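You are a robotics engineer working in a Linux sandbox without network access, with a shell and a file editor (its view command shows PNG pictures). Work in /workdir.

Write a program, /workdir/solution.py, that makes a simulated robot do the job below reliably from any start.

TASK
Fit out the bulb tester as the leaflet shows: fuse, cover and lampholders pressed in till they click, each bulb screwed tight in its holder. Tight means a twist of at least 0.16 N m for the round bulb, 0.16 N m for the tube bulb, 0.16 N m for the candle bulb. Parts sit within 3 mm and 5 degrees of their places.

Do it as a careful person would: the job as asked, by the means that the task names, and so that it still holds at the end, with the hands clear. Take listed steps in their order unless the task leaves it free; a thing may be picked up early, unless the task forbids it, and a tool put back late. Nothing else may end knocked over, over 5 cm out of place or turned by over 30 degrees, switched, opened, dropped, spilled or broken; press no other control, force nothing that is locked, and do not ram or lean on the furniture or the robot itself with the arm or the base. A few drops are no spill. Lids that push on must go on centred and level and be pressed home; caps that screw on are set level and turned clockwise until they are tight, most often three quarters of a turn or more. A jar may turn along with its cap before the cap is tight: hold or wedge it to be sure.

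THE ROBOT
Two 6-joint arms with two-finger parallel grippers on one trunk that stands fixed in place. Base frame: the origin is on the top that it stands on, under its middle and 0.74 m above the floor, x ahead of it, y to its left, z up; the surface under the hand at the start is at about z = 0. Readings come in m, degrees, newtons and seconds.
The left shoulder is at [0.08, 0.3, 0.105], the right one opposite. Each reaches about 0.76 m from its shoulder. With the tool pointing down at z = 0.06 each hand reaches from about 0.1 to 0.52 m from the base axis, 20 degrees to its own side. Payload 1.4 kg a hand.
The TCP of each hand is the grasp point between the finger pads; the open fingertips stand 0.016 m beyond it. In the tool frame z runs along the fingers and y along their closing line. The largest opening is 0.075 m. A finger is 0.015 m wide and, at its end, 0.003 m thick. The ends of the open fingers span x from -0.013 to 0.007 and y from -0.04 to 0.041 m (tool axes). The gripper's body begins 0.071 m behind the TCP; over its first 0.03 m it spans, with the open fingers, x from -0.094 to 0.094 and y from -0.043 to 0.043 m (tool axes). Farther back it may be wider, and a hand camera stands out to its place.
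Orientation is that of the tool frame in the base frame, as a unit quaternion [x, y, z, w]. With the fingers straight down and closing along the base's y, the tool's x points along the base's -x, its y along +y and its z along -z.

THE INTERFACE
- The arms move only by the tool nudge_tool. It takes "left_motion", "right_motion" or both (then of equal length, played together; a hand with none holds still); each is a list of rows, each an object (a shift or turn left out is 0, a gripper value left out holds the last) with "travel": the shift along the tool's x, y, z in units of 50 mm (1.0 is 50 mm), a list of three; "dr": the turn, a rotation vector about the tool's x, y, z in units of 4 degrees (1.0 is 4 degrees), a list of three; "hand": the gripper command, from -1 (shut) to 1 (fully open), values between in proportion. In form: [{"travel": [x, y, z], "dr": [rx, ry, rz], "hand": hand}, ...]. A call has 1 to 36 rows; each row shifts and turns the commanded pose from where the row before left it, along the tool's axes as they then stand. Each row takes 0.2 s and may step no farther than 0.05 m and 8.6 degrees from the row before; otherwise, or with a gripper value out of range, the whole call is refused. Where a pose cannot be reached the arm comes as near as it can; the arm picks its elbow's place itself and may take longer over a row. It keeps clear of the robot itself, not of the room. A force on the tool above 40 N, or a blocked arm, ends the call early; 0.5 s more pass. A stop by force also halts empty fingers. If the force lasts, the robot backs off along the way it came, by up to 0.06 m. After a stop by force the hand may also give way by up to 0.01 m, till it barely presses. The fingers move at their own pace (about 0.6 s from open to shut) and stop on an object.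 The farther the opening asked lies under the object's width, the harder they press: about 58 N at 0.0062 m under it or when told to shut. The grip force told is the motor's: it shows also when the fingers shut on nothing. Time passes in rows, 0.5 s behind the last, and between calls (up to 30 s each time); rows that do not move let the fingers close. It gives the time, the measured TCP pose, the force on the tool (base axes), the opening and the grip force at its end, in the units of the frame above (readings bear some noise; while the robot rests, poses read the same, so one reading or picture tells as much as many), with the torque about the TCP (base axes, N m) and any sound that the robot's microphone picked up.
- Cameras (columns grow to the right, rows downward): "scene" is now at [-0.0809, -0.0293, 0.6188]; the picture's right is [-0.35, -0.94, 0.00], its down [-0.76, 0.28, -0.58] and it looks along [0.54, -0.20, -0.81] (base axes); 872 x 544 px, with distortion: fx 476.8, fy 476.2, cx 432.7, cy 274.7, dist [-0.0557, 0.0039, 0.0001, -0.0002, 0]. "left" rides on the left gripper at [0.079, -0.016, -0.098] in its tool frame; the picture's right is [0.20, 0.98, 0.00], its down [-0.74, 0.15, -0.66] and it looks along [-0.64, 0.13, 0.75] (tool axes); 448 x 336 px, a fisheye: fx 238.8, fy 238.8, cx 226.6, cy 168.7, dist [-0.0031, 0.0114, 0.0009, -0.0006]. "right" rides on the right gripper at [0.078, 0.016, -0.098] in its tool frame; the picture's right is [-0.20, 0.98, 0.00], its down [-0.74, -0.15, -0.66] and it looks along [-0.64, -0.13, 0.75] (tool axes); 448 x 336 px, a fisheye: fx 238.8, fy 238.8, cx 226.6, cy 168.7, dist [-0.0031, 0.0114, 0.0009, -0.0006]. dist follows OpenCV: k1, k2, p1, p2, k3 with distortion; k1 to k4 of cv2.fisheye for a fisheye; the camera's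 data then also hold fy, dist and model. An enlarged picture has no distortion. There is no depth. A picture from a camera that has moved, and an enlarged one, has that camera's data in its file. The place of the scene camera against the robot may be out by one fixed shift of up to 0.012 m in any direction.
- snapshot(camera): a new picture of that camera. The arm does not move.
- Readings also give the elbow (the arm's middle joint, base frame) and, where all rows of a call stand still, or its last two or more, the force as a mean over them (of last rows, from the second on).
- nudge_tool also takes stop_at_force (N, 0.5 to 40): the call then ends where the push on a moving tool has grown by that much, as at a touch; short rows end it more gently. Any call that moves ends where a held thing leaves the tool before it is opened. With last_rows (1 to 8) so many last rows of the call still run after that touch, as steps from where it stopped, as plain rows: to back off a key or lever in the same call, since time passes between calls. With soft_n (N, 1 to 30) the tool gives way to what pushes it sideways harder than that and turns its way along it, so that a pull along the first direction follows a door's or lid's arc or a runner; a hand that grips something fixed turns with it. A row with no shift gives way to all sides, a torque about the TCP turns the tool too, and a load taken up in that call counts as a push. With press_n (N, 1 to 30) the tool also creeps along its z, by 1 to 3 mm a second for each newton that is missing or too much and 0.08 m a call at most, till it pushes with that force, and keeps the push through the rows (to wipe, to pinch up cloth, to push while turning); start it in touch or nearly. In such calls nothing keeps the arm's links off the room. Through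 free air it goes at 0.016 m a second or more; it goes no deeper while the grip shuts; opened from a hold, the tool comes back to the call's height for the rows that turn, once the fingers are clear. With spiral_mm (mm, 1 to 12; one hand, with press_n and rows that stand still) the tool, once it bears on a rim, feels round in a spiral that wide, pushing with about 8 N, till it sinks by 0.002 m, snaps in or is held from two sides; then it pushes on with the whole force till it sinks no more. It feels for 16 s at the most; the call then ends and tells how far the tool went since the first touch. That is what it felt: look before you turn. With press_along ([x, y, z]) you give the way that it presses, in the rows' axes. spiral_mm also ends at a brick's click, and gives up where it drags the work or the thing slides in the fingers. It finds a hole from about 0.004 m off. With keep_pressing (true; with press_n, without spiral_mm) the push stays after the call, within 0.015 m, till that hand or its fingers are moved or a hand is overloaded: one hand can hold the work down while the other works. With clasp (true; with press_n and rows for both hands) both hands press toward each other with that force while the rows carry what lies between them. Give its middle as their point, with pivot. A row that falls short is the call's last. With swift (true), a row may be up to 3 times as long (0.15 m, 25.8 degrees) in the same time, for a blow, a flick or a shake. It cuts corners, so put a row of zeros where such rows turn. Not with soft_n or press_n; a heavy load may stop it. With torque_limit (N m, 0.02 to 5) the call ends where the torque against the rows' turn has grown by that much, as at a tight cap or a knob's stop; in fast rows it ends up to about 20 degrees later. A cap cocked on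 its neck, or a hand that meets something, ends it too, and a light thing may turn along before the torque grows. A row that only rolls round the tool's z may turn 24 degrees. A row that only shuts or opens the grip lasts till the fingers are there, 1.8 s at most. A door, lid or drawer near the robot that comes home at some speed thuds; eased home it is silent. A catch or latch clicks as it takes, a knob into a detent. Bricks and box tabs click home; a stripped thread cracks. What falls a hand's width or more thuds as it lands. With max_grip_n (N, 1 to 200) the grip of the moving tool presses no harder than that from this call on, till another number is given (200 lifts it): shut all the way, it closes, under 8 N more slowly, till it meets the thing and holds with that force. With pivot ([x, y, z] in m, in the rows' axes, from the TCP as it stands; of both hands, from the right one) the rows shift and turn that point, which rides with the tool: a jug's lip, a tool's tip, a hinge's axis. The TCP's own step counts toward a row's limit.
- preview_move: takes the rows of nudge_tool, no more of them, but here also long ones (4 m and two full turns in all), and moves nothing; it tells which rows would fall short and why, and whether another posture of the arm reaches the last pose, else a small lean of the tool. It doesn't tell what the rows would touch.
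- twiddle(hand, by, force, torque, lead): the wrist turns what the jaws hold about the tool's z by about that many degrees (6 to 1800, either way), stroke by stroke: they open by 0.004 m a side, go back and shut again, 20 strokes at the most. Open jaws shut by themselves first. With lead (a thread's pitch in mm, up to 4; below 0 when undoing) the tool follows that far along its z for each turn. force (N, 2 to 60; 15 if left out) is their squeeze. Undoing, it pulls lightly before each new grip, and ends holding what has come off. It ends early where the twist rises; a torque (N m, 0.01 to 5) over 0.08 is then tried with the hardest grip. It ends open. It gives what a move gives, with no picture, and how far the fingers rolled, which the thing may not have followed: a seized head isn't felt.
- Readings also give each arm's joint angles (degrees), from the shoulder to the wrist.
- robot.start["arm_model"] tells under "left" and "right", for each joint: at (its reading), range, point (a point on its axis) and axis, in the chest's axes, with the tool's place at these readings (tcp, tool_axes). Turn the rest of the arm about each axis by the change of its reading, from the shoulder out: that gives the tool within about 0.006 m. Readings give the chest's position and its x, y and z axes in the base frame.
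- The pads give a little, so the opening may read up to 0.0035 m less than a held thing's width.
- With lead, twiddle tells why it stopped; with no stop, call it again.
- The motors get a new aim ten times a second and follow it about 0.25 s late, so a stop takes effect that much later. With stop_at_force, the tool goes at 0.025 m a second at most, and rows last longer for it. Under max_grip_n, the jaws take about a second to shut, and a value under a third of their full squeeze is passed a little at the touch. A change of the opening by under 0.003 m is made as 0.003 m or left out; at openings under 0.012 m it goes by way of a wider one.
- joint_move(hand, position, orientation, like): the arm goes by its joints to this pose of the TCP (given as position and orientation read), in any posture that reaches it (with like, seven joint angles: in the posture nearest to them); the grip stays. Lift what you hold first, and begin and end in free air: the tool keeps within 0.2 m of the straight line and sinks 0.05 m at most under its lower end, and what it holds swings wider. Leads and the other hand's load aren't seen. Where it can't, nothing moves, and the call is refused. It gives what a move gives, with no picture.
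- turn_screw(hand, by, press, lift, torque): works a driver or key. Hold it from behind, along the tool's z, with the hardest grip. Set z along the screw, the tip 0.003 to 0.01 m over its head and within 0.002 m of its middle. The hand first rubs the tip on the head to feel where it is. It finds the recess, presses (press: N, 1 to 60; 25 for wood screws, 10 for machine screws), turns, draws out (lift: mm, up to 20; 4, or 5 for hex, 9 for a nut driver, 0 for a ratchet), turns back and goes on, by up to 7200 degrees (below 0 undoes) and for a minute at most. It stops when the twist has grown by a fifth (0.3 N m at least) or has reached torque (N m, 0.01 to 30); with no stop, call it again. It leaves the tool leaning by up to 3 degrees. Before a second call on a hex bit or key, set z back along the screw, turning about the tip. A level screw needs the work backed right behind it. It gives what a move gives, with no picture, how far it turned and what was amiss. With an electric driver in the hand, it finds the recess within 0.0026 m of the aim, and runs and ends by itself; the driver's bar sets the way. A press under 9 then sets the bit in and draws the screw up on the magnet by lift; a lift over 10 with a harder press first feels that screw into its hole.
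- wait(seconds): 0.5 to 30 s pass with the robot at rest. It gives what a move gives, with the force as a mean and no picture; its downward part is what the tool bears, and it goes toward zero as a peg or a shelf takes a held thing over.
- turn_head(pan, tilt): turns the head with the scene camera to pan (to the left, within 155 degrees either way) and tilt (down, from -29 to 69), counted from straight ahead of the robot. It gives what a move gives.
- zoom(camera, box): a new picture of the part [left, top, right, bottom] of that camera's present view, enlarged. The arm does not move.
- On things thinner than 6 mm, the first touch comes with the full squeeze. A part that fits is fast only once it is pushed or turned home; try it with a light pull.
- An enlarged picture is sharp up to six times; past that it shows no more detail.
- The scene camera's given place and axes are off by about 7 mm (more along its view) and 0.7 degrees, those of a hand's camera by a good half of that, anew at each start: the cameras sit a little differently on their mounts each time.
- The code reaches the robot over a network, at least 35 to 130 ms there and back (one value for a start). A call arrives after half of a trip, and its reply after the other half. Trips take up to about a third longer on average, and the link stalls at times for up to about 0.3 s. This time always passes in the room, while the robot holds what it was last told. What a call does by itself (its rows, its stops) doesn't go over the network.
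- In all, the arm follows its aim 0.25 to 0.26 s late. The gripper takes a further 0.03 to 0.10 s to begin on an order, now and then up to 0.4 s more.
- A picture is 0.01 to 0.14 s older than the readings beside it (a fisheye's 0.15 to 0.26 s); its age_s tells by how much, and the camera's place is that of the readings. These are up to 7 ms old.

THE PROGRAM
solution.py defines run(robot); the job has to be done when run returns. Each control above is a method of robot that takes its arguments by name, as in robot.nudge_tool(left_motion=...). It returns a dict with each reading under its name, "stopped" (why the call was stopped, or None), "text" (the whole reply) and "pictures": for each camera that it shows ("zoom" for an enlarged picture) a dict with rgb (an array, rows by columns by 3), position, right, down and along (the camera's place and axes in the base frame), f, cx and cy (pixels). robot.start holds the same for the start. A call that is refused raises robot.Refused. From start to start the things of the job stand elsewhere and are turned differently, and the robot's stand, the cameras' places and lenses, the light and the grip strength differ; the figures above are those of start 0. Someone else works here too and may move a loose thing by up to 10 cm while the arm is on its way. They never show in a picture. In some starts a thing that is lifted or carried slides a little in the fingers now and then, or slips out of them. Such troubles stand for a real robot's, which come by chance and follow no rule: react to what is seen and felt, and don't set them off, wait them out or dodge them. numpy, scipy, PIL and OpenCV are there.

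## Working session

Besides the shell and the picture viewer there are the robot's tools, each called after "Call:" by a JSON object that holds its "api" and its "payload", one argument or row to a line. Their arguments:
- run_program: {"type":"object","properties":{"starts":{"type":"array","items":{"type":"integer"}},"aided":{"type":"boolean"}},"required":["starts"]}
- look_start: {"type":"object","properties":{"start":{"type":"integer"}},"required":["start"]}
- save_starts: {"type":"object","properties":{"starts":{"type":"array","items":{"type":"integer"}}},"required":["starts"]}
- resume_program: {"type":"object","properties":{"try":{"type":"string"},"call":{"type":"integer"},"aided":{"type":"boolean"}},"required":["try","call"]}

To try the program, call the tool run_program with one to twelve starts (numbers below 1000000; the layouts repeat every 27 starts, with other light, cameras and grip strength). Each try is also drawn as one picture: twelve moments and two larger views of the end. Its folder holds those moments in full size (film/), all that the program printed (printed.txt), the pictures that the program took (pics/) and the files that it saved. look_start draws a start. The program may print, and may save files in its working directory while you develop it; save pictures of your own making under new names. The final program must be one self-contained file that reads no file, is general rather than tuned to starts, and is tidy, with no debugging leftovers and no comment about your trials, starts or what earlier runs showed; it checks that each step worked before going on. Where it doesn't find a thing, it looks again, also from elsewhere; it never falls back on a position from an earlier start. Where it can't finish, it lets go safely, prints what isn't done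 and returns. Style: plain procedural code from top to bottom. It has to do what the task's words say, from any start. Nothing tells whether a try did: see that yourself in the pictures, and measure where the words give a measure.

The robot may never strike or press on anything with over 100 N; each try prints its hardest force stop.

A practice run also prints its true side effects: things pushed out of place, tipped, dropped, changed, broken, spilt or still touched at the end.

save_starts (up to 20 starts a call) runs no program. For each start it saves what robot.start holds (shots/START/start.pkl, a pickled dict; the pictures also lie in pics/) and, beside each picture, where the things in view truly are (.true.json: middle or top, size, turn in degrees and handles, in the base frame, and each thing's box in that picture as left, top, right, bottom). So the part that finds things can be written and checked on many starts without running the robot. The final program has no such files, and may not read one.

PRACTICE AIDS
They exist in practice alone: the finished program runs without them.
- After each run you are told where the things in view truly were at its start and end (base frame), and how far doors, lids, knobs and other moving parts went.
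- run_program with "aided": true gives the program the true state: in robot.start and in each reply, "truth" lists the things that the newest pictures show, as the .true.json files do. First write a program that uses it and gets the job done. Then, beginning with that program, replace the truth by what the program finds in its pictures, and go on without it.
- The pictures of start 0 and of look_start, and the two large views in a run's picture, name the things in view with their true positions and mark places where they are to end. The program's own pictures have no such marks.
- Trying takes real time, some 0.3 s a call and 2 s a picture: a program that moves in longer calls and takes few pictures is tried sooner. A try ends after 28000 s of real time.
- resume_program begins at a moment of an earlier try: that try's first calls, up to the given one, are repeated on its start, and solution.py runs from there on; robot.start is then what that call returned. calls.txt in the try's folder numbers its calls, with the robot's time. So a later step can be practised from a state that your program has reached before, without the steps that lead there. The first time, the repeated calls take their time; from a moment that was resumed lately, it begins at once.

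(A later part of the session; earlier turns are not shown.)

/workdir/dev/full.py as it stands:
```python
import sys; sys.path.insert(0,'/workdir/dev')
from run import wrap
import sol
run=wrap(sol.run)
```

Call:
{"api": "run_program", "payload": {
  "starts": [154,155,157,147,137,135,136,144,156,158,139,146],
  "aided": false
}}

```text
start 154: the program ran to its end; ended at 1066 s after 548 calls; force stops 0; side effects: none; picture: runs/036_start154/film.png
truly, at the start (base frame, m): white lampholder middle [0.205, -0.335, 0.022], turned 46.0 degrees; round bulb middle [0.378, -0.281, 0.04], turned -81.0 degrees; black lampholder middle [0.139, 0.19, 0.022], turned -84.0 degrees; tube bulb middle [0.562, -0.26, 0.014], turned 32.0 degrees; brown lampholder middle [0.179, -0.177, 0.015], turned 132.0 degrees; candle bulb middle [0.424, -0.341, 0.017], turned -110.0 degrees; cartridge fuse middle [0.701, -0.311, 0.005], turned -140.0 degrees; fuse cover middle [0.044, -0.079, 0.014], turned 40.0 degrees; bulb block middle [0.509, -0.467, 0.012], turned -45.0 degrees; fuse cradle middle [0.668, -0.349, 0.012], turned -7.0 degrees; leaflet middle [0.577, -0.028, 0.133], turned -35.0 degrees
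truly, at the end (base frame, m): white lampholder middle [0.293, -0.096, 0.05], turned 134.0 degrees; round bulb middle [0.293, -0.096, 0.095], turned 127.0 degrees; black lampholder middle [0.353, -0.155, 0.05], turned -136.0 degrees; tube bulb middle [0.353, -0.155, 0.101], turned 59.0 degrees; brown lampholder middle [0.41, -0.212, 0.05], turned -137.0 degrees; candle bulb middle [0.41, -0.212, 0.104], turned 57.0 degrees; fuse cover middle [0.467, -0.269, 0.05], turned -45.0 degrees
The tester is fitted out.

start 155: the program ran to its end; ended at 950 s after 491 calls; force stops 0; side effects: none; picture: runs/036_start155/film.png
truly, at the start (base frame, m): white lampholder middle [0.179, -0.226, 0.022], turned 100.0 degrees; round bulb middle [0.613, -0.164, 0.019], turned 115.0 degrees; black lampholder middle [0.043, -0.097, 0.022], turned 122.0 degrees; tube bulb middle [0.313, -0.316, 0.014], turned -41.0 degrees; brown lampholder middle [0.154, 0.134, 0.015], turned -125.0 degrees; candle bulb middle [0.247, -0.194, 0.017], turned -165.0 degrees; cartridge fuse middle [0.499, -0.477, 0.005], turned -46.0 degrees; fuse cover middle [0.12, 0.042, 0.014], turned -149.0 degrees; bulb block middle [0.474, -0.361, 0.012], turned -45.0 degrees; fuse cradle middle [0.53, -0.29, 0.012], turned -45.0 degrees; leaflet middle [0.514, 0.136, 0.133], turned -60.0 degrees
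truly, at the end (base frame, m): white lampholder middle [0.258, 0.011, 0.05], turned 134.0 degrees; round bulb middle [0.258, 0.011, 0.095], turned 41.0 degrees; black lampholder middle [0.318, -0.049, 0.05], turned 133.0 degrees; tube bulb middle [0.318, -0.049, 0.101], turned 43.0 degrees; brown lampholder middle [0.375, -0.106, 0.05], turned 133.0 degrees; candle bulb middle [0.374, -0.106, 0.105], turned 56.0 degrees; fuse cover middle [0.431, -0.163, 0.05], turned 135.0 degrees
The tester is fitted out.

start 157: the program ran to its end; ended at 1090 s after 567 calls; force stops 0; side effects: none; picture: runs/036_start157/film.png
truly, at the start (base frame, m): white lampholder middle [0.165, -0.256, 0.022], turned 78.0 degrees; round bulb middle [0.302, -0.502, 0.019], turned -73.0 degrees; black lampholder middle [0.157, -0.164, 0.022], turned 118.0 degrees; tube bulb middle [0.327, -0.368, 0.014], turned -42.0 degrees; brown lampholder middle [0.119, 0.05, 0.015], turned -160.0 degrees; candle bulb middle [0.682, -0.264, 0.017], turned 47.0 degrees; fuse cover middle [0.075, -0.089, 0.014], turned 95.0 degrees; fuse cradle middle [0.558, -0.389, 0.012], turned -53.0 degrees; bulb block middle [0.509, -0.467, 0.012], turned -45.0 degrees; leaflet middle [0.54, 0.069, 0.133], turned -55.0 degrees
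truly, at the end (base frame, m): white lampholder middle [0.293, -0.096, 0.05], turned 44.0 degrees; round bulb middle [0.293, -0.096, 0.095], turned 58.0 degrees; black lampholder middle [0.353, -0.156, 0.05], turned 134.0 degrees; tube bulb middle [0.353, -0.155, 0.101], turned 73.0 degrees; brown lampholder middle [0.41, -0.212, 0.05], turned -47.0 degrees; candle bulb middle [0.41, -0.212, 0.104], turned 58.0 degrees; fuse cover middle [0.467, -0.269, 0.05], turned 135.0 degrees
Setback: something is in the hand's way
The tester is fitted out.

start 147: the program ran to its end; ended at 284 s after 150 calls; force stops 0; side effects: none; picture: runs/036_start147/film.png
truly, at the start (base frame, m): white lampholder middle [0.233, -0.331, 0.022], turned 29.0 degrees; round bulb middle [0.471, -0.212, 0.019], turned -82.0 degrees; black lampholder middle [0.241, -0.241, 0.022], turned -5.0 degrees; tube bulb middle [0.398, -0.288, 0.014], turned -70.0 degrees; brown lampholder middle [0.067, -0.145, 0.015], turned -18.0 degrees; candle bulb middle [0.585, -0.286, 0.017], turned -100.0 degrees; cartridge fuse middle [0.681, -0.137, 0.005], turned -99.0 degrees; leaflet middle [0.402, 0.154, 0.133], turned 13.0 degrees; bulb block middle [0.64, -0.22, 0.012], turned 0.0 degrees; fuse cradle middle [0.63, -0.13, 0.012], turned 0.0 degrees
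truly, at the end (base frame, m): white lampholder middle [0.233, -0.331, 0.022], turned 29.0 degrees; round bulb middle [0.471, -0.212, 0.019], turned -82.0 degrees; black lampholder middle [0.241, -0.241, 0.022], turned -5.0 degrees; tube bulb middle [0.398, -0.288, 0.014], turned -70.0 degrees; brown lampholder middle [0.067, -0.145, 0.015], turned -18.0 degrees; candle bulb middle [0.585, -0.286, 0.017], turned -100.0 degrees; cartridge fuse middle [0.776, -0.131, 0.005], turned -100.0 degrees; fuse cover middle [0.151, -0.366, 0.014], turned -153.0 degrees
Setback: the grip on the cartridge fuse missed
Setback: the cartridge fuse is not where it was
Setback: no way to grip the cartridge fuse
Setback: no way to grip the cartridge fuse
Setback: no way to grip the cartridge fuse
Setback: no way to grip the cartridge fuse
Setback: no way to grip the cartridge fuse
Setback: no way to grip the cartridge fuse
Not done: cartridge fuse, fuse cover, white lampholder, black lampholder, brown lampholder, round bulb, tube bulb, candle bulb

start 137: the program ran to its end; ended at 898 s after 468 calls; force stops 0; side effects: none; picture: runs/036_start137/film.png
truly, at the start (base frame, m): white lampholder middle [0.296, 0.077, 0.022], turned -129.0 degrees; round bulb middle [0.164, -0.235, 0.019], turned -160.0 degrees; black lampholder middle [0.201, 0.109, 0.022], turned 10.0 degrees; tube bulb middle [0.24, -0.197, 0.014], turned -120.0 degrees; brown lampholder middle [0.108, 0.045, 0.015], turned -94.0 degrees; candle bulb middle [0.457, -0.559, 0.017], turned -74.0 degrees; cartridge fuse middle [0.342, -0.291, 0.005], turned -23.0 degrees; fuse cover middle [0.35, -0.008, 0.014], turned -5.0 degrees; fuse cradle middle [0.495, -0.325, 0.012],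 turned -45.0 degrees; bulb block middle [0.438, -0.396, 0.012], turned -45.0 degrees; leaflet middle [0.562, 0.085, 0.133], turned -57.0 degrees
truly, at the end (base frame, m): white lampholder middle [0.223, -0.025, 0.05], turned -136.0 degrees; round bulb middle [0.222, -0.025, 0.095], turned 74.0 degrees; black lampholder middle [0.283, -0.085, 0.05], turned 43.0 degrees; tube bulb middle [0.283, -0.085, 0.101], turned 88.0 degrees; brown lampholder middle [0.339, -0.141, 0.05], turned -137.0 degrees; candle bulb middle [0.339, -0.141, 0.105], turned 92.0 degrees; fuse cover middle [0.396, -0.198, 0.05], turned -45.0 degrees
The tester is fitted out.

start 135: the program ran to its end; ended at 1045 s after 531 calls; force stops 0; side effects: none; picture: runs/036_start135/film.png
truly, at the start (base frame, m): white lampholder middle [0.186, -0.195, 0.022], turned 150.0 degrees; round bulb middle [0.193, -0.315, 0.019], turned 84.0 degrees; black lampholder middle [0.19, 0.208, 0.022], turned -124.0 degrees; tube bulb middle [0.279, -0.678, 0.014], turned -126.0 degrees; brown lampholder middle [0.432, -0.157, 0.015], turned 127.0 degrees; candle bulb middle [0.373, -0.403, 0.019], turned -73.0 degrees; cartridge fuse middle [0.323, -0.588, 0.005], turned 110.0 degrees; fuse cover middle [0.159, -0.031, 0.014], turned -29.0 degrees; fuse cradle middle [0.32, -0.48, 0.012], turned -90.0 degrees; leaflet middle [0.622, -0.145, 0.133], turned -83.0 degrees; bulb block middle [0.23, -0.49, 0.012], turned -90.0 degrees
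truly, at the end (base frame, m): white lampholder middle [0.34, -0.075, 0.05], turned 179.0 degrees; round bulb middle [0.34, -0.075, 0.095], turned 89.0 degrees; black lampholder middle [0.34, -0.16, 0.05], turned 179.0 degrees; tube bulb middle [0.34, -0.159, 0.101], turned -43.0 degrees; brown lampholder middle [0.34, -0.24, 0.05], turned -2.0 degrees; candle bulb middle [0.339, -0.239, 0.105], turned 11.0 degrees; fuse cover middle [0.34, -0.32, 0.05], turned -90.0 degrees
Setback: the cartridge fuse is not where it was
The tester is fitted out.

start 136: the program ran to its end; ended at 1022 s after 527 calls; force stops 0; side effects: none; picture: runs/036_start136/film.png
truly, at the start (base frame, m): white lampholder middle [0.17, 0.028, 0.022], turned -130.0 degrees; round bulb middle [0.372, -0.554, 0.019], turned -106.0 degrees; black lampholder middle [0.18, 0.107, 0.022], turned 114.0 degrees; tube bulb middle [0.536, -0.475, 0.052], turned 88.0 degrees; brown lampholder middle [0.189, -0.055, 0.015], turned -93.0 degrees; candle bulb middle [0.332, -0.419, 0.017], turned 106.0 degrees; cartridge fuse middle [0.267, -0.307, 0.005], turned 133.0 degrees; fuse cover middle [0.211, -0.222, 0.014], turned 107.0 degrees; leaflet middle [0.507, 0.065, 0.133], turned -51.0 degrees; bulb block middle [0.492, -0.428, 0.012], turned -43.0 degrees; fuse cradle middle [0.566, -0.396, 0.012], turned -45.0 degrees
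truly, at the end (base frame, m): white lampholder middle [0.293, -0.095, 0.05], turned -136.0 degrees; round bulb middle [0.294, -0.095, 0.095], turned 59.0 degrees; black lampholder middle [0.353, -0.156, 0.05], turned 133.0 degrees; tube bulb middle [0.353, -0.155, 0.101], turned -41.0 degrees; brown lampholder middle [0.41, -0.212, 0.05], turned -137.0 degrees; candle bulb middle [0.41, -0.212, 0.104], turned 57.0 degrees; fuse cover middle [0.467, -0.269, 0.05], turned -45.0 degrees
Setback: out of reach
Setback: the brown lampholder slipped out of the fingers
The tester is fitted out.

start 144: the program ran to its end; ended at 1035 s after 562 calls; force stops 0; side effects: none; picture: runs/036_start144/film.png
truly, at the start (base frame, m): white lampholder middle [0.17, -0.234, 0.022], turned -133.0 degrees; round bulb middle [0.221, -0.759, 0.019], turned -97.0 degrees; black lampholder middle [0.206, -0.102, 0.022], turned 50.0 degrees; tube bulb middle [0.162, -0.36, 0.014], turned -148.0 degrees; brown lampholder middle [0.365, 0.169, 0.015], turned -46.0 degrees; candle bulb middle [0.247, -0.22, 0.017], turned -111.0 degrees; cartridge fuse middle [0.356, -0.497, 0.005], turned 8.0 degrees; fuse cover middle [0.486, -0.148, 0.014], turned -8.0 degrees; leaflet middle [0.528, -0.406, 0.133], turned -90.0 degrees; fuse cradle middle [0.375, -0.537, 0.012], turned -67.0 degrees; bulb block middle [0.23, -0.59, 0.012], turned -90.0 degrees
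truly, at the end (base frame, m): white lampholder middle [0.34, -0.175, 0.05], turned -91.0 degrees; round bulb middle [0.339, -0.175, 0.095], turned -62.0 degrees; black lampholder middle [0.34, -0.26, 0.05], turned -2.0 degrees; tube bulb middle [0.34, -0.26, 0.101], turned 44.0 degrees; brown lampholder middle [0.34, -0.34, 0.05], turned -92.0 degrees; candle bulb middle [0.34, -0.339, 0.105], turned -2.0 degrees; fuse cover middle [0.34, -0.42, 0.05], turned -90.0 degrees
The tester is fitted out.

start 156: the program ran to its end; ended at 1037 s after 559 calls; force stops 0; side effects: none; picture: runs/036_start156/film.png
truly, at the start (base frame, m): white lampholder middle [0.189, 0.124, 0.022], turned -153.0 degrees; round bulb middle [0.624, -0.26, 0.019], turned -31.0 degrees; black lampholder middle [0.253, 0.008, 0.022], turned -46.0 degrees; tube bulb middle [0.305, -0.381, 0.014], turned -167.0 degrees; brown lampholder middle [0.182, -0.2, 0.015], turned 80.0 degrees; candle bulb middle [0.331, -0.272, 0.017], turned -131.0 degrees; cartridge fuse middle [0.626, -0.567, 0.005], turned -9.0 degrees; fuse cover middle [0.231, -0.316, 0.014], turned -120.0 degrees; fuse cradle middle [0.566, -0.396, 0.012], turned -45.0 degrees; bulb block middle [0.509, -0.467, 0.012], turned -45.0 degrees; leaflet middle [0.675, -0.009, 0.133], turned -55.0 degrees
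truly, at the end (base frame, m): white lampholder middle [0.293, -0.095, 0.05], turned -136.0 degrees; round bulb middle [0.293, -0.095, 0.095], turned -1.0 degrees; black lampholder middle [0.354, -0.155, 0.05], turned -47.0 degrees; tube bulb middle [0.353, -0.155, 0.101], turned 13.0 degrees; brown lampholder middle [0.41, -0.212, 0.05], turned -137.0 degrees; candle bulb middle [0.411, -0.212, 0.105], turned 42.0 degrees; fuse cover middle [0.467, -0.269, 0.05], turned 135.0 degrees
Setback: something is in the hand's way
The tester is fitted out.

start 158: the program ran to its end; ended at 967 s after 485 calls; force stops 0; side effects: none; picture: runs/036_start158/film.png
truly, at the start (base frame, m): white lampholder middle [0.192, -0.212, 0.022], turned 93.0 degrees; round bulb middle [0.664, -0.381, 0.019], turned -15.0 degrees; black lampholder middle [0.157, 0.029, 0.022], turned 114.0 degrees; tube bulb middle [0.531, -0.521, 0.046], turned 34.0 degrees; brown lampholder middle [0.149, 0.119, 0.015], turned 86.0 degrees; candle bulb middle [0.284, -0.361, 0.017], turned 138.0 degrees; cartridge fuse middle [0.527, -0.351, 0.005], turned 81.0 degrees; fuse cover middle [0.308, 0.054, 0.014], turned 26.0 degrees; fuse cradle middle [0.566, -0.396, 0.012], turned -45.0 degrees; bulb block middle [0.473, -0.52, 0.012], turned -43.0 degrees; leaflet middle [0.574, 0.025, 0.133], turned -41.0 degrees
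truly, at the end (base frame, m): white lampholder middle [0.293, -0.095, 0.05], turned 134.0 degrees; round bulb middle [0.293, -0.095, 0.095], turned 74.0 degrees; black lampholder middle [0.354, -0.156, 0.05], turned 43.0 degrees; tube bulb middle [0.353, -0.156, 0.101], turned -101.0 degrees; brown lampholder middle [0.41, -0.212, 0.05], turned -137.0 degrees; candle bulb middle [0.409, -0.212, 0.105], turned 29.0 degrees; fuse cover middle [0.467, -0.269, 0.05], turned -45.0 degrees
The tester is fitted out.

start 139: the program ran to its end; ended at 1009 s after 504 calls; force stops 0; side effects: none; picture: runs/036_start139/film.png
truly, at the start (base frame, m): white lampholder middle [0.095, -0.074, 0.022], turned -116.0 degrees; round bulb middle [0.337, -0.249, 0.019], turned 110.0 degrees; black lampholder middle [0.202, 0.071, 0.022], turned -98.0 degrees; tube bulb middle [0.612, -0.426, 0.014], turned -144.0 degrees; brown lampholder middle [0.176, -0.195, 0.015], turned -12.0 degrees; candle bulb middle [0.381, -0.359, 0.017], turned 35.0 degrees; cartridge fuse middle [0.638, -0.317, 0.005], turned 29.0 degrees; fuse cover middle [0.315, -0.166, 0.014], turned -23.0 degrees; leaflet middle [0.54, 0.203, 0.133], turned -52.0 degrees; bulb block middle [0.509, -0.396, 0.012], turned -45.0 degrees; fuse cradle middle [0.566, -0.325, 0.012], turned -45.0 degrees
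truly, at the end (base frame, m): white lampholder middle [0.293, -0.025, 0.05], turned 134.0 degrees; round bulb middle [0.293, -0.025, 0.095], turned 58.0 degrees; black lampholder middle [0.354, -0.085, 0.05], turned -137.0 degrees; tube bulb middle [0.353, -0.085, 0.101], turned 28.0 degrees; brown lampholder middle [0.41, -0.141, 0.05], turned -137.0 degrees; candle bulb middle [0.409, -0.141, 0.105], turned 29.0 degrees; cartridge fuse middle [0.467, -0.198, 0.052], turned -45.0 degrees; fuse cover middle [0.467, -0.198, 0.05], turned -45.0 degrees
The tester is fitted out.

start 146: the program ran to its end; ended at 1054 s after 529 calls; force stops 0; side effects: none; picture: runs/036_start146/film.png
truly, at the start (base frame, m): white lampholder middle [0.161, 0.056, 0.022], turned -83.0 degrees; round bulb middle [0.3, -0.287, 0.019], turned -123.0 degrees; black lampholder middle [0.147, -0.105, 0.022], turned -36.0 degrees; tube bulb middle [0.232, -0.229, 0.014], turned -66.0 degrees; brown lampholder middle [0.182, 0.146, 0.015], turned -111.0 degrees; candle bulb middle [0.634, -0.306, 0.017], turned 11.0 degrees; cartridge fuse middle [0.315, -0.139, 0.005], turned -30.0 degrees; fuse cover middle [0.143, -0.2, 0.014], turned 122.0 degrees; bulb block middle [0.509, -0.396, 0.012], turned -45.0 degrees; fuse cradle middle [0.566, -0.325, 0.012], turned -45.0 degrees; leaflet middle [0.488, 0.13, 0.133], turned -62.0 degrees
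truly, at the end (base frame, m): white lampholder middle [0.293, -0.025, 0.051], turned -136.0 degrees; round bulb middle [0.293, -0.024, 0.096], turned 58.0 degrees; black lampholder middle [0.353, -0.085, 0.05], turned -137.0 degrees; tube bulb middle [0.353, -0.085, 0.101], turned 29.0 degrees; brown lampholder middle [0.41, -0.141, 0.05], turned -137.0 degrees; candle bulb middle [0.409, -0.141, 0.105], turned 80.0 degrees; fuse cover middle [0.467, -0.198, 0.05], turned -45.0 degrees
Setback: the black lampholder is not where it was
The tester is fitted out.
```

```bash
cd /workdir; cut -c1-200 runs/036_start147/calls.txt | sed -n 70,125p; ls runs/036_start147/pics | tail -60 | tr '\n' ' '
```

```text
70 126.0 s zoom
71 126.4 s zoom
72 126.5 s zoom
73 130.9 s nudge_tool
74 131.1 s zoom
75 131.4 s zoom
76 131.5 s zoom
77 135.2 s nudge_tool
78 139.7 s nudge_tool
79 140.9 s nudge_tool
80 141.0 s snapshot
81 141.3 s zoom
82 144.0 s nudge_tool
83 145.6 s nudge_tool
84 146.8 s nudge_tool
85 148.4 s nudge_tool
86 149.7 s nudge_tool
87 150.9 s nudge_tool
88 152.2 s nudge_tool
89 153.8 s nudge_tool
90 155.0 s nudge_tool
91 157.2 s nudge_tool
92 158.4 s nudge_tool
93 159.8 s nudge_tool
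94 161.7 s nudge_tool
95 165.7 s nudge_tool
96 167.3 s nudge_tool
97 167.4 s snapshot
98 167.8 s zoom
99 173.6 s nudge_tool
100 174.8 s nudge_tool
101 182.6 s nudge_tool
102 184.2 s nudge_tool
103 184.3 s zoom
104 189.4 s turn_head
105 189.5 s snapshot
106 190.2 s zoom
107 195.0 s zoom
108 197.3 s nudge_tool
109 198.5 s nudge_tool
110 199.5 s nudge_tool
111 199.7 s zoom
112 205.0 s turn_head
113 205.1 s snapshot
114 205.8 s zoom
115 209.8 s zoom
116 212.6 s nudge_tool
117 213.8 s nudge_tool
118 214.8 s nudge_tool
119 214.9 s zoom
120 220.0 s turn_head
121 220.1 s snapshot
122 220.8 s zoom
123 225.1 s zoom
124 227.9 s nudge_tool
125 229.1 s nudge_tool
093_zoom.json 093_zoom.png 094_zoom.json 094_zoom.png 099_scene.json 099_scene.png 100_zoom.json 100_zoom.png 119_scene.json 119_scene.png 120_zoom.json 120_zoom.png 126_zoom.json 126_zoom.png 128_scene.json 128_scene.png 129_zoom.json 129_zoom.png 130_zoom.json 130_zoom.png 135_zoom.json 135_zoom.png 137_scene.json 137_scene.png 138_zoom.json 138_zoom.png 139_zoom.json 139_zoom.png 143_zoom.json 143_zoom.png 146_scene.json 146_scene.png 147_zoom.json 147_zoom.png 148_zoom.json 148_zoom.png 152_zoom.json 152_zoom.png 155_scene.json 155_scene.png 156_zoom.json 156_zoom.png 157_zoom.json 157_zoom.png 161_zoom.json 161_zoom.png 164_scene.json 164_scene.png 165_zoom.json 165_zoom.png 166_zoom.json 166_zoom.png 170_zoom.json 170_zoom.png 173_scene.json 173_scene.png 174_zoom.json 174_zoom.png 175_zoom.json 175_zoom.png 
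```

View /workdir/runs/036_start147/film.png

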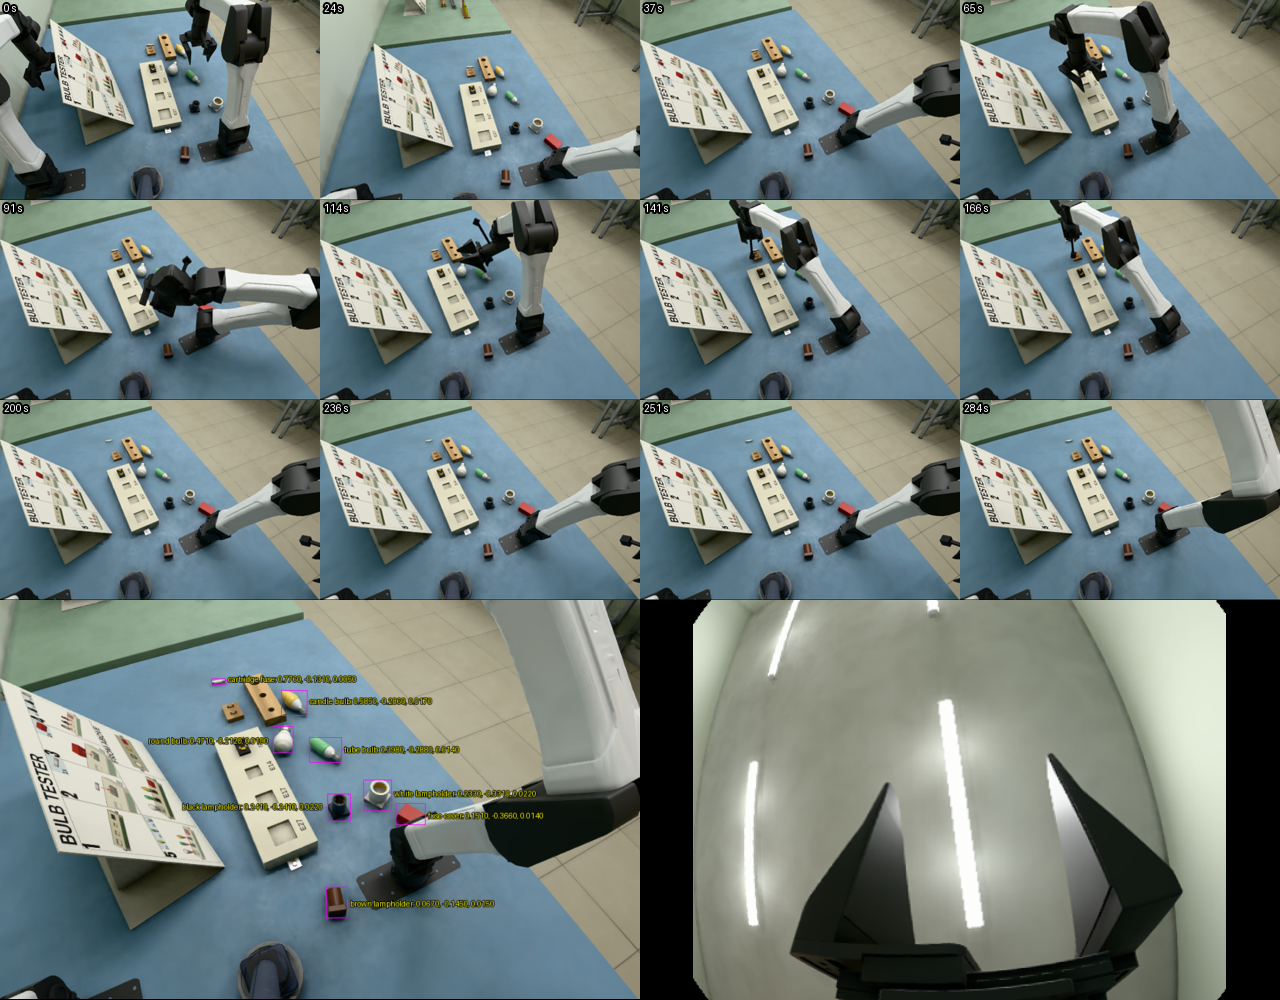

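```bash
cd /workdir; cp dev/full.py solution.py; cat dev/run.py; cat dev/n.sh dev/m.sh dev/r.sh
```

```text
import sys,os,time,pickle,traceback
os.environ['OMP_NUM_THREADS']='1'
import numpy as np, cv2
import sol
from rec import Rec
np.set_printoptions(precision=2,suppress=True,linewidth=220)
def wrap(main):
    def run(robot):
        R=Rec(robot);f=open('notes.txt','w');t0=time.time();R.t=0
        def note(*a):
            ts=[l[2]['time_s'] for l in R.log[-30:] if 'time_s' in l[2]]
            print(f'[{len(R.log)-1} {ts[-1] if ts else 0:.0f}s r{time.time()-t0:.0f}]',*[f'{x:.3g}' if isinstance(x,(float,np.floating)) else x for x in a],file=f,flush=True)
        os.makedirs('fit',exist_ok=True);cnt=[0]
        def shown(p,label):
            im=p['rgb'][...,::-1].copy()
            cv2.drawContours(im,cv2.findContours(p['masked'],1,1)[0],-1,(255,0,255))
            for u in p.get('drawn',[]):cv2.circle(im,tuple((u*16).astype(int)),10,(0,0,255),-1,16,4)
            cv2.putText(im,label,(4,im.shape[0]-8),0,0.5,(0,255,255),1);cnt[0]+=1
            cv2.imwrite(f'fit/{len(R.log)-1:03d}_{cnt[0]:03d}_{label.split()[0]}.jpg',im,[1,88])
        sol.note=note;sol.shown=shown;sol.compare=compare;sol.save=lambda w:save(w,str(len(R.log)-1))
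        try: main(R)
        except Exception: note(traceback.format_exc());print(traceback.format_exc()[-700:])
        finally: R.save()
    return run
def save(w,name):
    d={k:v for k,v in vars(w).items() if k not in('robot','fixtures')}
    d['views']={c:{k:v for k,v in p.items() if k not in('maps','screens')} for c,p in d['views'].items()}
    pickle.dump(d,open(f'state_{name}.pkl','wb'));sol.note('SAVED',name)
def restore(robot,path):
    w=sol.SimpleNamespace(**pickle.load(open('/workdir/runs/'+path,'rb')),robot=robot,fixtures=sol.fixtures())
    w.heard='';w.done=getattr(w,'done',[]);sol.take_readings(w,robot.wait(seconds=0.5))
    for a in (w.arm,w.idle):a.aim=a.read if not hasattr(a,'aim') or abs(a.aim-a.read).max()>.1 else a.aim
    return w
def truth(robot):
    t={}
    for l in robot.log:
        for x in l[2].get('truth') or []: t[x['name']]=x
    return t
def compare(w):
    t=truth(w.robot);S=sol.FEET['right']@sol.inv(w.arm.foot)
    sol.note('vs truth',*[f"{n[:3]}{n.split()[-1][:2]} "+(str(((sol.carry(w.things[n],sol.MODELS[n]['middle'])-t[n]['centre'])*1000).round().astype(int)) if n in w.things else 'MISSING') for n in t])
def where(w,part,tag=''):
    g=sol.goal_pose(w,part);T=w.arm.tool@sol.inv(w.grip);d=sol.gap(g,sol.nearest_twin(part,T,g));R=w.things['tester'][:3,:3]
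    sol.note('  AT',tag,d[:3]@R*1000,np.degrees(d[3:]@R),'F',np.array(w.reply['right_force']),[t['centre'] for t in w.reply.get('truth') or [] if t['name']==part.name])
def true(w,part):
    p=sol.look(w,'scene',sol.around(part.name,sol.goal_pose(w,part),.02));sol.shown(p,'true');t=truth(w.robot)[part.name];sol.note('  TRUE',t['centre'],t['tilt'],t['yaw'])
#!/bin/bash
# n.sh [run] : compact notes
r=${1:-$(ls /workdir/runs | tail -1)}
sed 's/travel \[.*\] miss/miss/; s/  */ /g' /workdir/runs/$r/notes.txt | cut -c1-${2:-420}
#!/bin/bash
/workdir/dev/n.sh $1 ${2:-200} | grep -v "path\|miss\|jaws\|lower\|nudge"
#!/bin/bash
# r.sh run from to
/workdir/dev/n.sh $1 ${4:-190} | awk -F'[[ ]' -v a=$2 -v b=$3 '$2>=a && $2<=b' | grep -v "\] miss\|\] path"
```

Call:
{"api": "run_program", "payload": {
  "starts": [147,157,156,136],
  "aided": true
}}

```text
start 147: the program ran to its end; ended at 312 s after 155 calls; force stops 0; side effects: none; picture: runs/037_start147/film.png
truly, at the start (base frame, m): white lampholder middle [0.233, -0.331, 0.022], turned 29.0 degrees; round bulb middle [0.471, -0.212, 0.019], turned -82.0 degrees; black lampholder middle [0.241, -0.241, 0.022], turned -5.0 degrees; tube bulb middle [0.398, -0.288, 0.014], turned -70.0 degrees; brown lampholder middle [0.067, -0.145, 0.015], turned -18.0 degrees; candle bulb middle [0.585, -0.286, 0.017], turned -100.0 degrees; cartridge fuse middle [0.681, -0.137, 0.005], turned -99.0 degrees; leaflet middle [0.402, 0.154, 0.133], turned 13.0 degrees; bulb block middle [0.64, -0.22, 0.012], turned 0.0 degrees; fuse cradle middle [0.63, -0.13, 0.012], turned 0.0 degrees
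truly, at the end (base frame, m): white lampholder middle [0.233, -0.331, 0.022], turned 29.0 degrees; round bulb middle [0.471, -0.212, 0.019], turned -82.0 degrees; black lampholder middle [0.241, -0.241, 0.022], turned -5.0 degrees; tube bulb middle [0.398, -0.288, 0.014], turned -70.0 degrees; brown lampholder middle [0.067, -0.145, 0.015], turned -18.0 degrees; candle bulb middle [0.585, -0.286, 0.017], turned -100.0 degrees; cartridge fuse middle [0.767, -0.131, 0.005], turned -100.0 degrees; fuse cover middle [0.151, -0.366, 0.014], turned -153.0 degrees
Setback: the grip on the cartridge fuse missed
Setback: the cartridge fuse is not where it was
Setback: no way to grip the cartridge fuse
Setback: no way to grip the cartridge fuse
Setback: no way to grip the cartridge fuse
Setback: no way to grip the cartridge fuse
Setback: no way to grip the cartridge fuse
Setback: no way to grip the cartridge fuse
Not done: cartridge fuse, fuse cover, white lampholder, black lampholder, brown lampholder, round bulb, tube bulb, candle bulb

start 157: the program ran to its end; ended at 1140 s after 564 calls; force stops 0; side effects: none; picture: runs/037_start157/film.png
truly, at the start (base frame, m): white lampholder middle [0.165, -0.256, 0.022], turned 78.0 degrees; round bulb middle [0.302, -0.502, 0.019], turned -73.0 degrees; black lampholder middle [0.157, -0.164, 0.022], turned 118.0 degrees; tube bulb middle [0.327, -0.368, 0.014], turned -42.0 degrees; brown lampholder middle [0.119, 0.05, 0.015], turned -160.0 degrees; candle bulb middle [0.682, -0.264, 0.017], turned 47.0 degrees; fuse cover middle [0.075, -0.089, 0.014], turned 95.0 degrees; fuse cradle middle [0.558, -0.389, 0.012], turned -53.0 degrees; bulb block middle [0.509, -0.467, 0.012], turned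 -45.0 degrees; leaflet middle [0.54, 0.069, 0.133], turned -55.0 degrees
truly, at the end (base frame, m): white lampholder middle [0.293, -0.096, 0.05], turned 44.0 degrees; round bulb middle [0.293, -0.096, 0.095], turned 59.0 degrees; black lampholder middle [0.353, -0.155, 0.05], turned 134.0 degrees; tube bulb middle [0.353, -0.155, 0.101], turned 73.0 degrees; brown lampholder middle [0.41, -0.212, 0.05], turned -137.0 degrees; candle bulb middle [0.41, -0.212, 0.104], turned 49.0 degrees; fuse cover middle [0.467, -0.269, 0.05], turned 135.0 degrees
Setback: no way to grip the cartridge fuse
The tester is fitted out.

start 156: the program ran to its end; ended at 973 s after 518 calls; force stops 0; side effects: none; picture: runs/037_start156/film.png
truly, at the start (base frame, m): white lampholder middle [0.189, 0.124, 0.022], turned -153.0 degrees; round bulb middle [0.624, -0.26, 0.019], turned -31.0 degrees; black lampholder middle [0.253, 0.008, 0.022], turned -46.0 degrees; tube bulb middle [0.305, -0.381, 0.014], turned -167.0 degrees; brown lampholder middle [0.182, -0.2, 0.015], turned 80.0 degrees; candle bulb middle [0.331, -0.272, 0.017], turned -131.0 degrees; cartridge fuse middle [0.626, -0.567, 0.005], turned -9.0 degrees; fuse cover middle [0.231, -0.316, 0.014], turned -120.0 degrees; fuse cradle middle [0.566, -0.396, 0.012], turned -45.0 degrees; bulb block middle [0.509, -0.467, 0.012], turned -45.0 degrees; leaflet middle [0.675, -0.009, 0.133], turned -55.0 degrees
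truly, at the end (base frame, m): white lampholder middle [0.293, -0.095, 0.05], turned 134.0 degrees; round bulb middle [0.293, -0.096, 0.095], turned 27.0 degrees; black lampholder middle [0.353, -0.156, 0.05], turned -47.0 degrees; tube bulb middle [0.353, -0.156, 0.101], turned 44.0 degrees; brown lampholder middle [0.41, -0.212, 0.05], turned -137.0 degrees; candle bulb middle [0.41, -0.212, 0.105], turned 41.0 degrees; fuse cover middle [0.467, -0.269, 0.05], turned 135.0 degrees
The tester is fitted out.

start 136: the program ran to its end; ended at 994 s after 496 calls; force stops 0; side effects: none; picture: runs/037_start136/film.png
truly, at the start (base frame, m): white lampholder middle [0.17, 0.028, 0.022], turned -130.0 degrees; round bulb middle [0.372, -0.554, 0.019], turned -106.0 degrees; black lampholder middle [0.18, 0.107, 0.022], turned 114.0 degrees; tube bulb middle [0.536, -0.475, 0.052], turned 88.0 degrees; brown lampholder middle [0.189, -0.055, 0.015], turned -93.0 degrees; candle bulb middle [0.332, -0.419, 0.017], turned 106.0 degrees; cartridge fuse middle [0.267, -0.307, 0.005], turned 133.0 degrees; fuse cover middle [0.211, -0.222, 0.014], turned 107.0 degrees; leaflet middle [0.507, 0.065, 0.133], turned -51.0 degrees; bulb block middle [0.492, -0.428, 0.012], turned -43.0 degrees; fuse cradle middle [0.566, -0.396, 0.012], turned -45.0 degrees
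truly, at the end (base frame, m): white lampholder middle [0.293, -0.095, 0.05], turned -136.0 degrees; round bulb middle [0.293, -0.095, 0.095], turned 59.0 degrees; black lampholder middle [0.353, -0.156, 0.05], turned -46.0 degrees; tube bulb middle [0.353, -0.156, 0.101], turned -41.0 degrees; brown lampholder middle [0.41, -0.212, 0.05], turned 43.0 degrees; candle bulb middle [0.409, -0.212, 0.105], turned 57.0 degrees; fuse cover middle [0.467, -0.269, 0.05], turned -45.0 degrees
Setback: the brown lampholder slipped out of the fingers
The tester is fitted out.
```

```bash
cd /workdir; cp dev/versions/final_036.py solution.py; cd dev; ./n.sh 037_start147 330 | awk -F'[[ ]' '$2>=70 && $2<=104'; ls ../runs/037_start147/fit | tail
```

```text
[72 136s r193] tester 0.916 773 [ 0.24 0.02 -0.04 -0.85 0.72 2.51]
[72 136s r193] path [45. 45. 45. 31. 50. 50. 50. 50. 50. 50. 50. 50. 50.] 27.4
[73 141s r195] miss [-0.99 1.1 1.12] [ 0.74 0.01 -0.13]
[76 141s r198] tester 0.901 545 [ 0.67 -0.34 0.49 4.67 -0.98 -2.92]
[76 141s r198] path [50. 50. 50. 50. 50. 50. 50. 50. 50. 50. 50. 50. 50.] 50
[77 146s r200] miss [ 0.26 0.08 -0.29] [-0.6 -0.57 0.02]
[80 146s r202] tester 0.909 712 [ 0.17 0.11 0.03 -1.36 0.22 2.94]
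[80 146s r203] path [50. 50. 50. 50. 50. 50. 50. 50. 50. 50. 50. 50. 50.] 50
[81 150s r205] miss [-0.12 -3.1 -0.48] [ 0.03 0.76 -0.97]
[84 150s r207] tester 0.819 485 [ 0.24 -1.88 0.18 0.87 1.25 -3.81]
[84 150s r207] errors [ 0.1 0.44 -0.17 0.98 2.89 2.42 0. 0.05 0.05 0.72 0.8 0.26] [ 5.88 5.83 -1.09 2.78 -17.38 16.72 -1.57 -1.43 8.3 -1.13 0.57 10.9 1.34 1.4 0.38] 
[84 150s r207] SAVED 84
[84 150s r209] awkward cartridge fuse 4.16 [1.45] 37.8 at [-5.64 0.64 0.12] y up 0.0289
[84 150s r210] plan cartridge fuse stop 54 cost 7.1 2.57 0.317 tilts [41.87 11.46] [-1. -1.]
[85 156s r213] path [50. 50. 50. 50. 50. 50. 50. 50. 50. 50. 45. 39. 39.] 39.2
[86 162s r216] miss [0.56 0.75 0.18] [-0.08 -0.23 -0.21]
[89 164s r220] inspect hand cartridge fuse 0.716 0.716 0.948 163 36.8 False
[89 164s r220] hand sees cartridge fuse [ 0.31 -2.34 -0.52] [0.36 0.06 2.14]
[90 168s r222] miss [ 0.85 -1.4 6.25] [ 0.05 -0.87 0.51]
[91 169s r223] miss [-1.81 0.43 -7.56] [-0.22 0.99 -0.03]
[92 170s r224] miss [0.67 0.7 2.4 ] [ 0.03 -0.08 -0.08]
[93 172s r224] miss [-0.04 -0.64 -2.41] [-0.12 0.26 -0.01]
[94 173s r225] miss [-0.24 -0.64 0.15] [-0.02 -0.1 0.03]
[95 175s r226] miss [-0.49 0.52 0.18] [-0.07 0.13 0.14]
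[96 177s r228] jaws 0 11.6 None
[96 177s r228] SETBACK fit_part the grip on the cartridge fuse missed
[99 182s r230] miss [-0.36 1.63 5.55] [ 0.09 -0.29 -0.23]
[99 182s r230] SAVED 99
[99 182s r231] awkward cartridge fuse 5.38 [1.17] 37.7 at [-5.87 0.51 0.01] y up 0.015
[99 182s r232] plan cartridge fuse stop 20 cost 8.54 4.07 0.29 tilts [41.64 11.48] [-1. -1.]
[99 182s r232] path [11. 32. 50. 50. 50. 49. 47. 44. 42. 41. 39. 39. 39.] 11.4
[100 186s r235] miss [-0.8 0.86 -6.98] [-0.67 0.81 0.51]
[103 187s r242] FREE FIT 0.00958 7 0.754 92 [ 650.29 -124.2 14.23] 0.572
[103 187s r242] inspect hand cartridge fuse 0.0745 0.0745 0.00958 7 0.889 False
[103 187s r242] SETBACK fit_part the cartridge fuse is not where it was
148_162_cartridge.jpg
148_163_cartridge.jpg
148_164_cartridge.jpg
148_165_cartridge.jpg
150_166_tester.jpg
151_167_tester.jpg
151_168_leaflet.jpg
152_169_cartridge.jpg
152_170_cartridge.jpg
152_171_cartridge.jpg
```

```bash
cd /workdir/dev; ./n.sh 037_start136 260 | grep -B32 -A6 "SETBACK"; echo; ./n.sh 037_start157 260 | grep -B8 -A40 "SETBACK" | grep -v "path"
```

```text
[180 309s r368] miss [-0.88 -0.09 -0.3 ] [ 0.22 -0.17 0.02]
[180 309s r368] lower [0.88 0.09 9.52] strain [ 1.21 -2.24 -8.05] F [-0.8 0.7 0.5]
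[181 310s r369] miss [-0.76 -0.13 -1.14] [-0.41 0.19 0.12]
[181 310s r369] lower [0.76 0.13 6.15] strain [-0.92 -1.98 -8.37] F [1.4 0.7 2.9]
[182 311s r370] miss [-0.74 -0.21 -3.98] [-0.45 0.41 0. ]
[182 311s r370] lower [0.74 0.21 5.63] strain [-1.62 -2.18 -9.48] F [2.2 1.5 4.1]
[183 312s r371] miss [ 0.17 -1.09 -0.41] [-0.1 0.46 -0.22]
[183 312s r371] lower [-0.17 1.09 4.97] strain [ -2.36 -2.49 -10. ] F [-1.9 -1.3 2. ]
[184 314s r373] press 12 63.2
[185 317s r376] press 20 61.3
[186 320s r380] nudge {} F [-1.9 -0.1 -3.5] M [-0.08 0.12 0.11] open 28.5 43.6 ['heard: snap']
[186 320s r380] press 28 snap 58.3
[186 320s r380] set in black lampholder [-1.2 1.26 0.35]
[189 325s r383] miss [0.26 0.36 1.65] [ 0.17 -0.42 0.12]
[189 325s r383] DONE black lampholder
[189 325s r383] SAVED 189
[189 325s r386] plan brown lampholder stop 27 cost 4.67 0.35 0.34 tilts [18.57 18.44] [-1. -1.]
[189 325s r386] path [14. 38. 50. 50. 50. 50. 47. 43. 45. 50. 50. 50. 31.] 13.6
[190 332s r389] miss [ 0.6 -2.08 -4.14] [-0.49 0.27 -0.33]
[193 333s r392] inspect hand brown lampholder 0.922 0.922 0.934 214 87 False
[193 333s r392] hand sees brown lampholder [ 0.38 0.98 -0.12] [-0.41 -0.3 -0.35]
[194 336s r394] miss [-0.24 1.23 -2.21] [-0.14 -0.06 0.14]
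[195 338s r395] miss [-1.32 0.34 -0.04] [-0.12 -0.06 0.14]
[196 339s r395] miss [ 0.03 -0.1 0.62] [ 0.15 0.23 -0.06]
[197 340s r396] miss [1.38 1.47 0.58] [ 0.09 -0.17 -0.12]
[198 341s r397] miss [1.37 1.67 1.64] [ 0.23 -0.34 -0.06]
[199 343s r398] miss [-0.45 -0.53 0.25] [0.25 0.11 0.25]
[200 344s r399] jaws 25.8 42.8 None
[201 346s r400] miss [0.46 0.85 2.56] [0.3 0.04 0.16]
[202 346s r401] held 0.966 115 [-1.53 -0.29 -0.43] [ 0.18 -0.19 0.66]
[202 346s r401] path [24. 46. 50. 50. 50. 50. 50. 50. 44. 48. 50. 50. 33.] 22.3
[203 348s r404] nudge {} F [-2. 0. 0.2] M [ 0.01 -0.01 -0.02] open 0 31.7 ['stopped in row 7 (right hand): the held thing left the tool; the commanded pose is now the measured one']
[203 348s r404] SETBACK fit_part the brown lampholder slipped out of the fingers
[205 351s r405] SAVED 205
[205 351s r405] path [50. 50. 50. 50. 50. 50. 50. 50. 50. 50. 50. 50. 50.] 50
[207 360s r410] miss [-2.27 0.31 -0.59] [ 0.16 0.07 -0.13]
[208 360s r416] FREE FIT 0.258 59 0.612 142 [ 388.13 -209.55 63.62] 0.686
[208 360s r416] inspect scene brown lampholder 0.09 0.09 0.258 59 24.6 False
[211 366s r422] overview -25 0.942 518

 [-0.26 0.54 -0.27 3.24 -2.96 -1.54]
 [-0.31 -0.2 -0.17 2.49 -1.99 -1.59]
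 [ 0.21 0.32 0.09 1.03 -0.63 1.58]
 [-0.17 -0.11 0.41 -0.07 3.43 -2.67]
 [ 0.15 0.29 0.25 -2.14 -2.17 -2.04]
 [-0.22 0.07 0.1 -0.11 0.97 1.88]]
[75 141s r194] SAVED 75
[75 141s r197] awkward cartridge fuse 0.998 [0.01] 38.9 at [3.3 1.95 0.84] y up 0.26
[75 141s r198] SETBACK fit_part no way to grip the cartridge fuse
[77 149s r202] SAVED 77
[79 158s r207] miss [-1.32 -1.2 -0.34] [ 0.08 0.16 -0.35]
[80 158s r214] FREE FIT 0.363 78 0.532 92 [ 470.66 -267.15 52.92] 0.735
[80 158s r214] inspect scene cartridge fuse 0.09 0.2 0.363 78 26.8 False
[83 165s r221] overview -25 0.927 884
[84 165s r236] FREE FIT 0.399 77 0.958 206 [ 583.69 -419.99 12.52] 0.465
[84 165s r236] inspect scene cartridge fuse 0.827 0.827 0.958 206 79.3 False
[84 165s r236] vs truth whila [4 6 0] roubu [2 7 1] blala [3 7 0] tubbu [ 3 7 -1] brola [ 4 7 -1] canbu [ 3 5 -1] fusco [ 3 7 -1] fuscr [ 4 5 -1] bulbl [3 6 0] leale [ 8 5 -2] carfu [4 5 0]
[84 165s r238] awkward cartridge fuse 1.24 [0.15] 10.1 at [-2.15 -0.53 -4.13] y up 0.02
[84 165s r238] plan cartridge fuse stop 18 cost 5.3 0.93 0.369 tilts [24.59 24.59] [-1. -1.]
[86 189s r247] miss [-1.04 0.05 -1.91] [0.1 0.57 0.19]
[89 190s r251] inspect scene fuse cover 0.35 0.35 1 96 37.6 False
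[90 190s r252] inspect hand cartridge fuse 0.661 0.661 0.947 195 70.7 False
[90 190s r252] hand sees cartridge fuse [-0.59 -0.39 1.51] [ 0.82 1.17 -0.93]
[91 194s r253] miss [-1.07 -0.11 -0.94] [ 0.23 0.05 -0.31]
[92 196s r254] miss [ 0.59 -2.11 2.89] [ 0.14 -0.51 0.05]
[93 197s r255] miss [0.62 1.18 2.37] [-0.08 -0.13 0.15]
[94 198s r256] miss [-0.54 0.87 -3.52] [0.03 0.33 0.14]
[95 200s r257] miss [1.39 0.16 4.81] [-0.18 -0.33 0.18]
[96 201s r257] miss [-1.71 0.05 -6.77] [ 0.07 0.54 -0.16]
[97 202s r258] miss [ 0.91 -0.98 1.9 ] [-0.08 -0.28 -0.19]
[98 204s r259] miss [ 0.2 -0.72 -1.96] [0.08 0.18 0.17]
[99 205s r260] miss [-0.1 -0.51 -1.36] [0.08 0.18 0.17]
[100 207s r262] jaws 9.1 39.6 None
[101 209s r263] miss [-0.56 1.42 4.87] [-0.3 -0.39 0.01]
[102 209s r264] held 1 109 [-1.06 -1.18 -0.08] [ 1.27 -0.24 3.53]
[103 213s r268] miss [10.32 -9.58 4.36] [ 0.22 0.04 -0.15]
[104 214s r270] miss [-0.2 0.9 -1.15] [ 0.1 0.11 -0.02]
[105 216s r271] miss [ 0.65 -0.23 1.3 ] [-0.07 0.07 0.07]
[105 216s r271] lower [-0.65 0.23 1.35] strain [-0.12 2.06 -5.81] F [-2.2 1.6 -0.3]
[106 217s r272] miss [-0.48 -0.26 -1.96] [-0.02 -0.11 -0.04]
[106 217s r272] lower [ 0.48 0.26 -1.19] strain [ 1.34 0.72 -4.48] F [-4.2 3.8 0. ]
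[107 218s r273] miss [-0.16 0.23 -4.47] [ 0.25 0.16 -0.01]
[107 218s r273] lower [ 0.16 -0.23 -1.22] strain [-0.24 0.42 -6.47] F [0.1 0.4 3.7]
[108 220s r274] miss [-0.16 0.23 -3.4 ] [ 0.25 0.16 -0.01]
[108 220s r274] lower [ 0.16 -0.23 -1.42] strain [ -0.07 1.14 -10. ] F [-1. 1.2 5.6]
[109 221s r275] miss [ 0.15 0.85 -0.54] [0.23 0.17 0.09]
```

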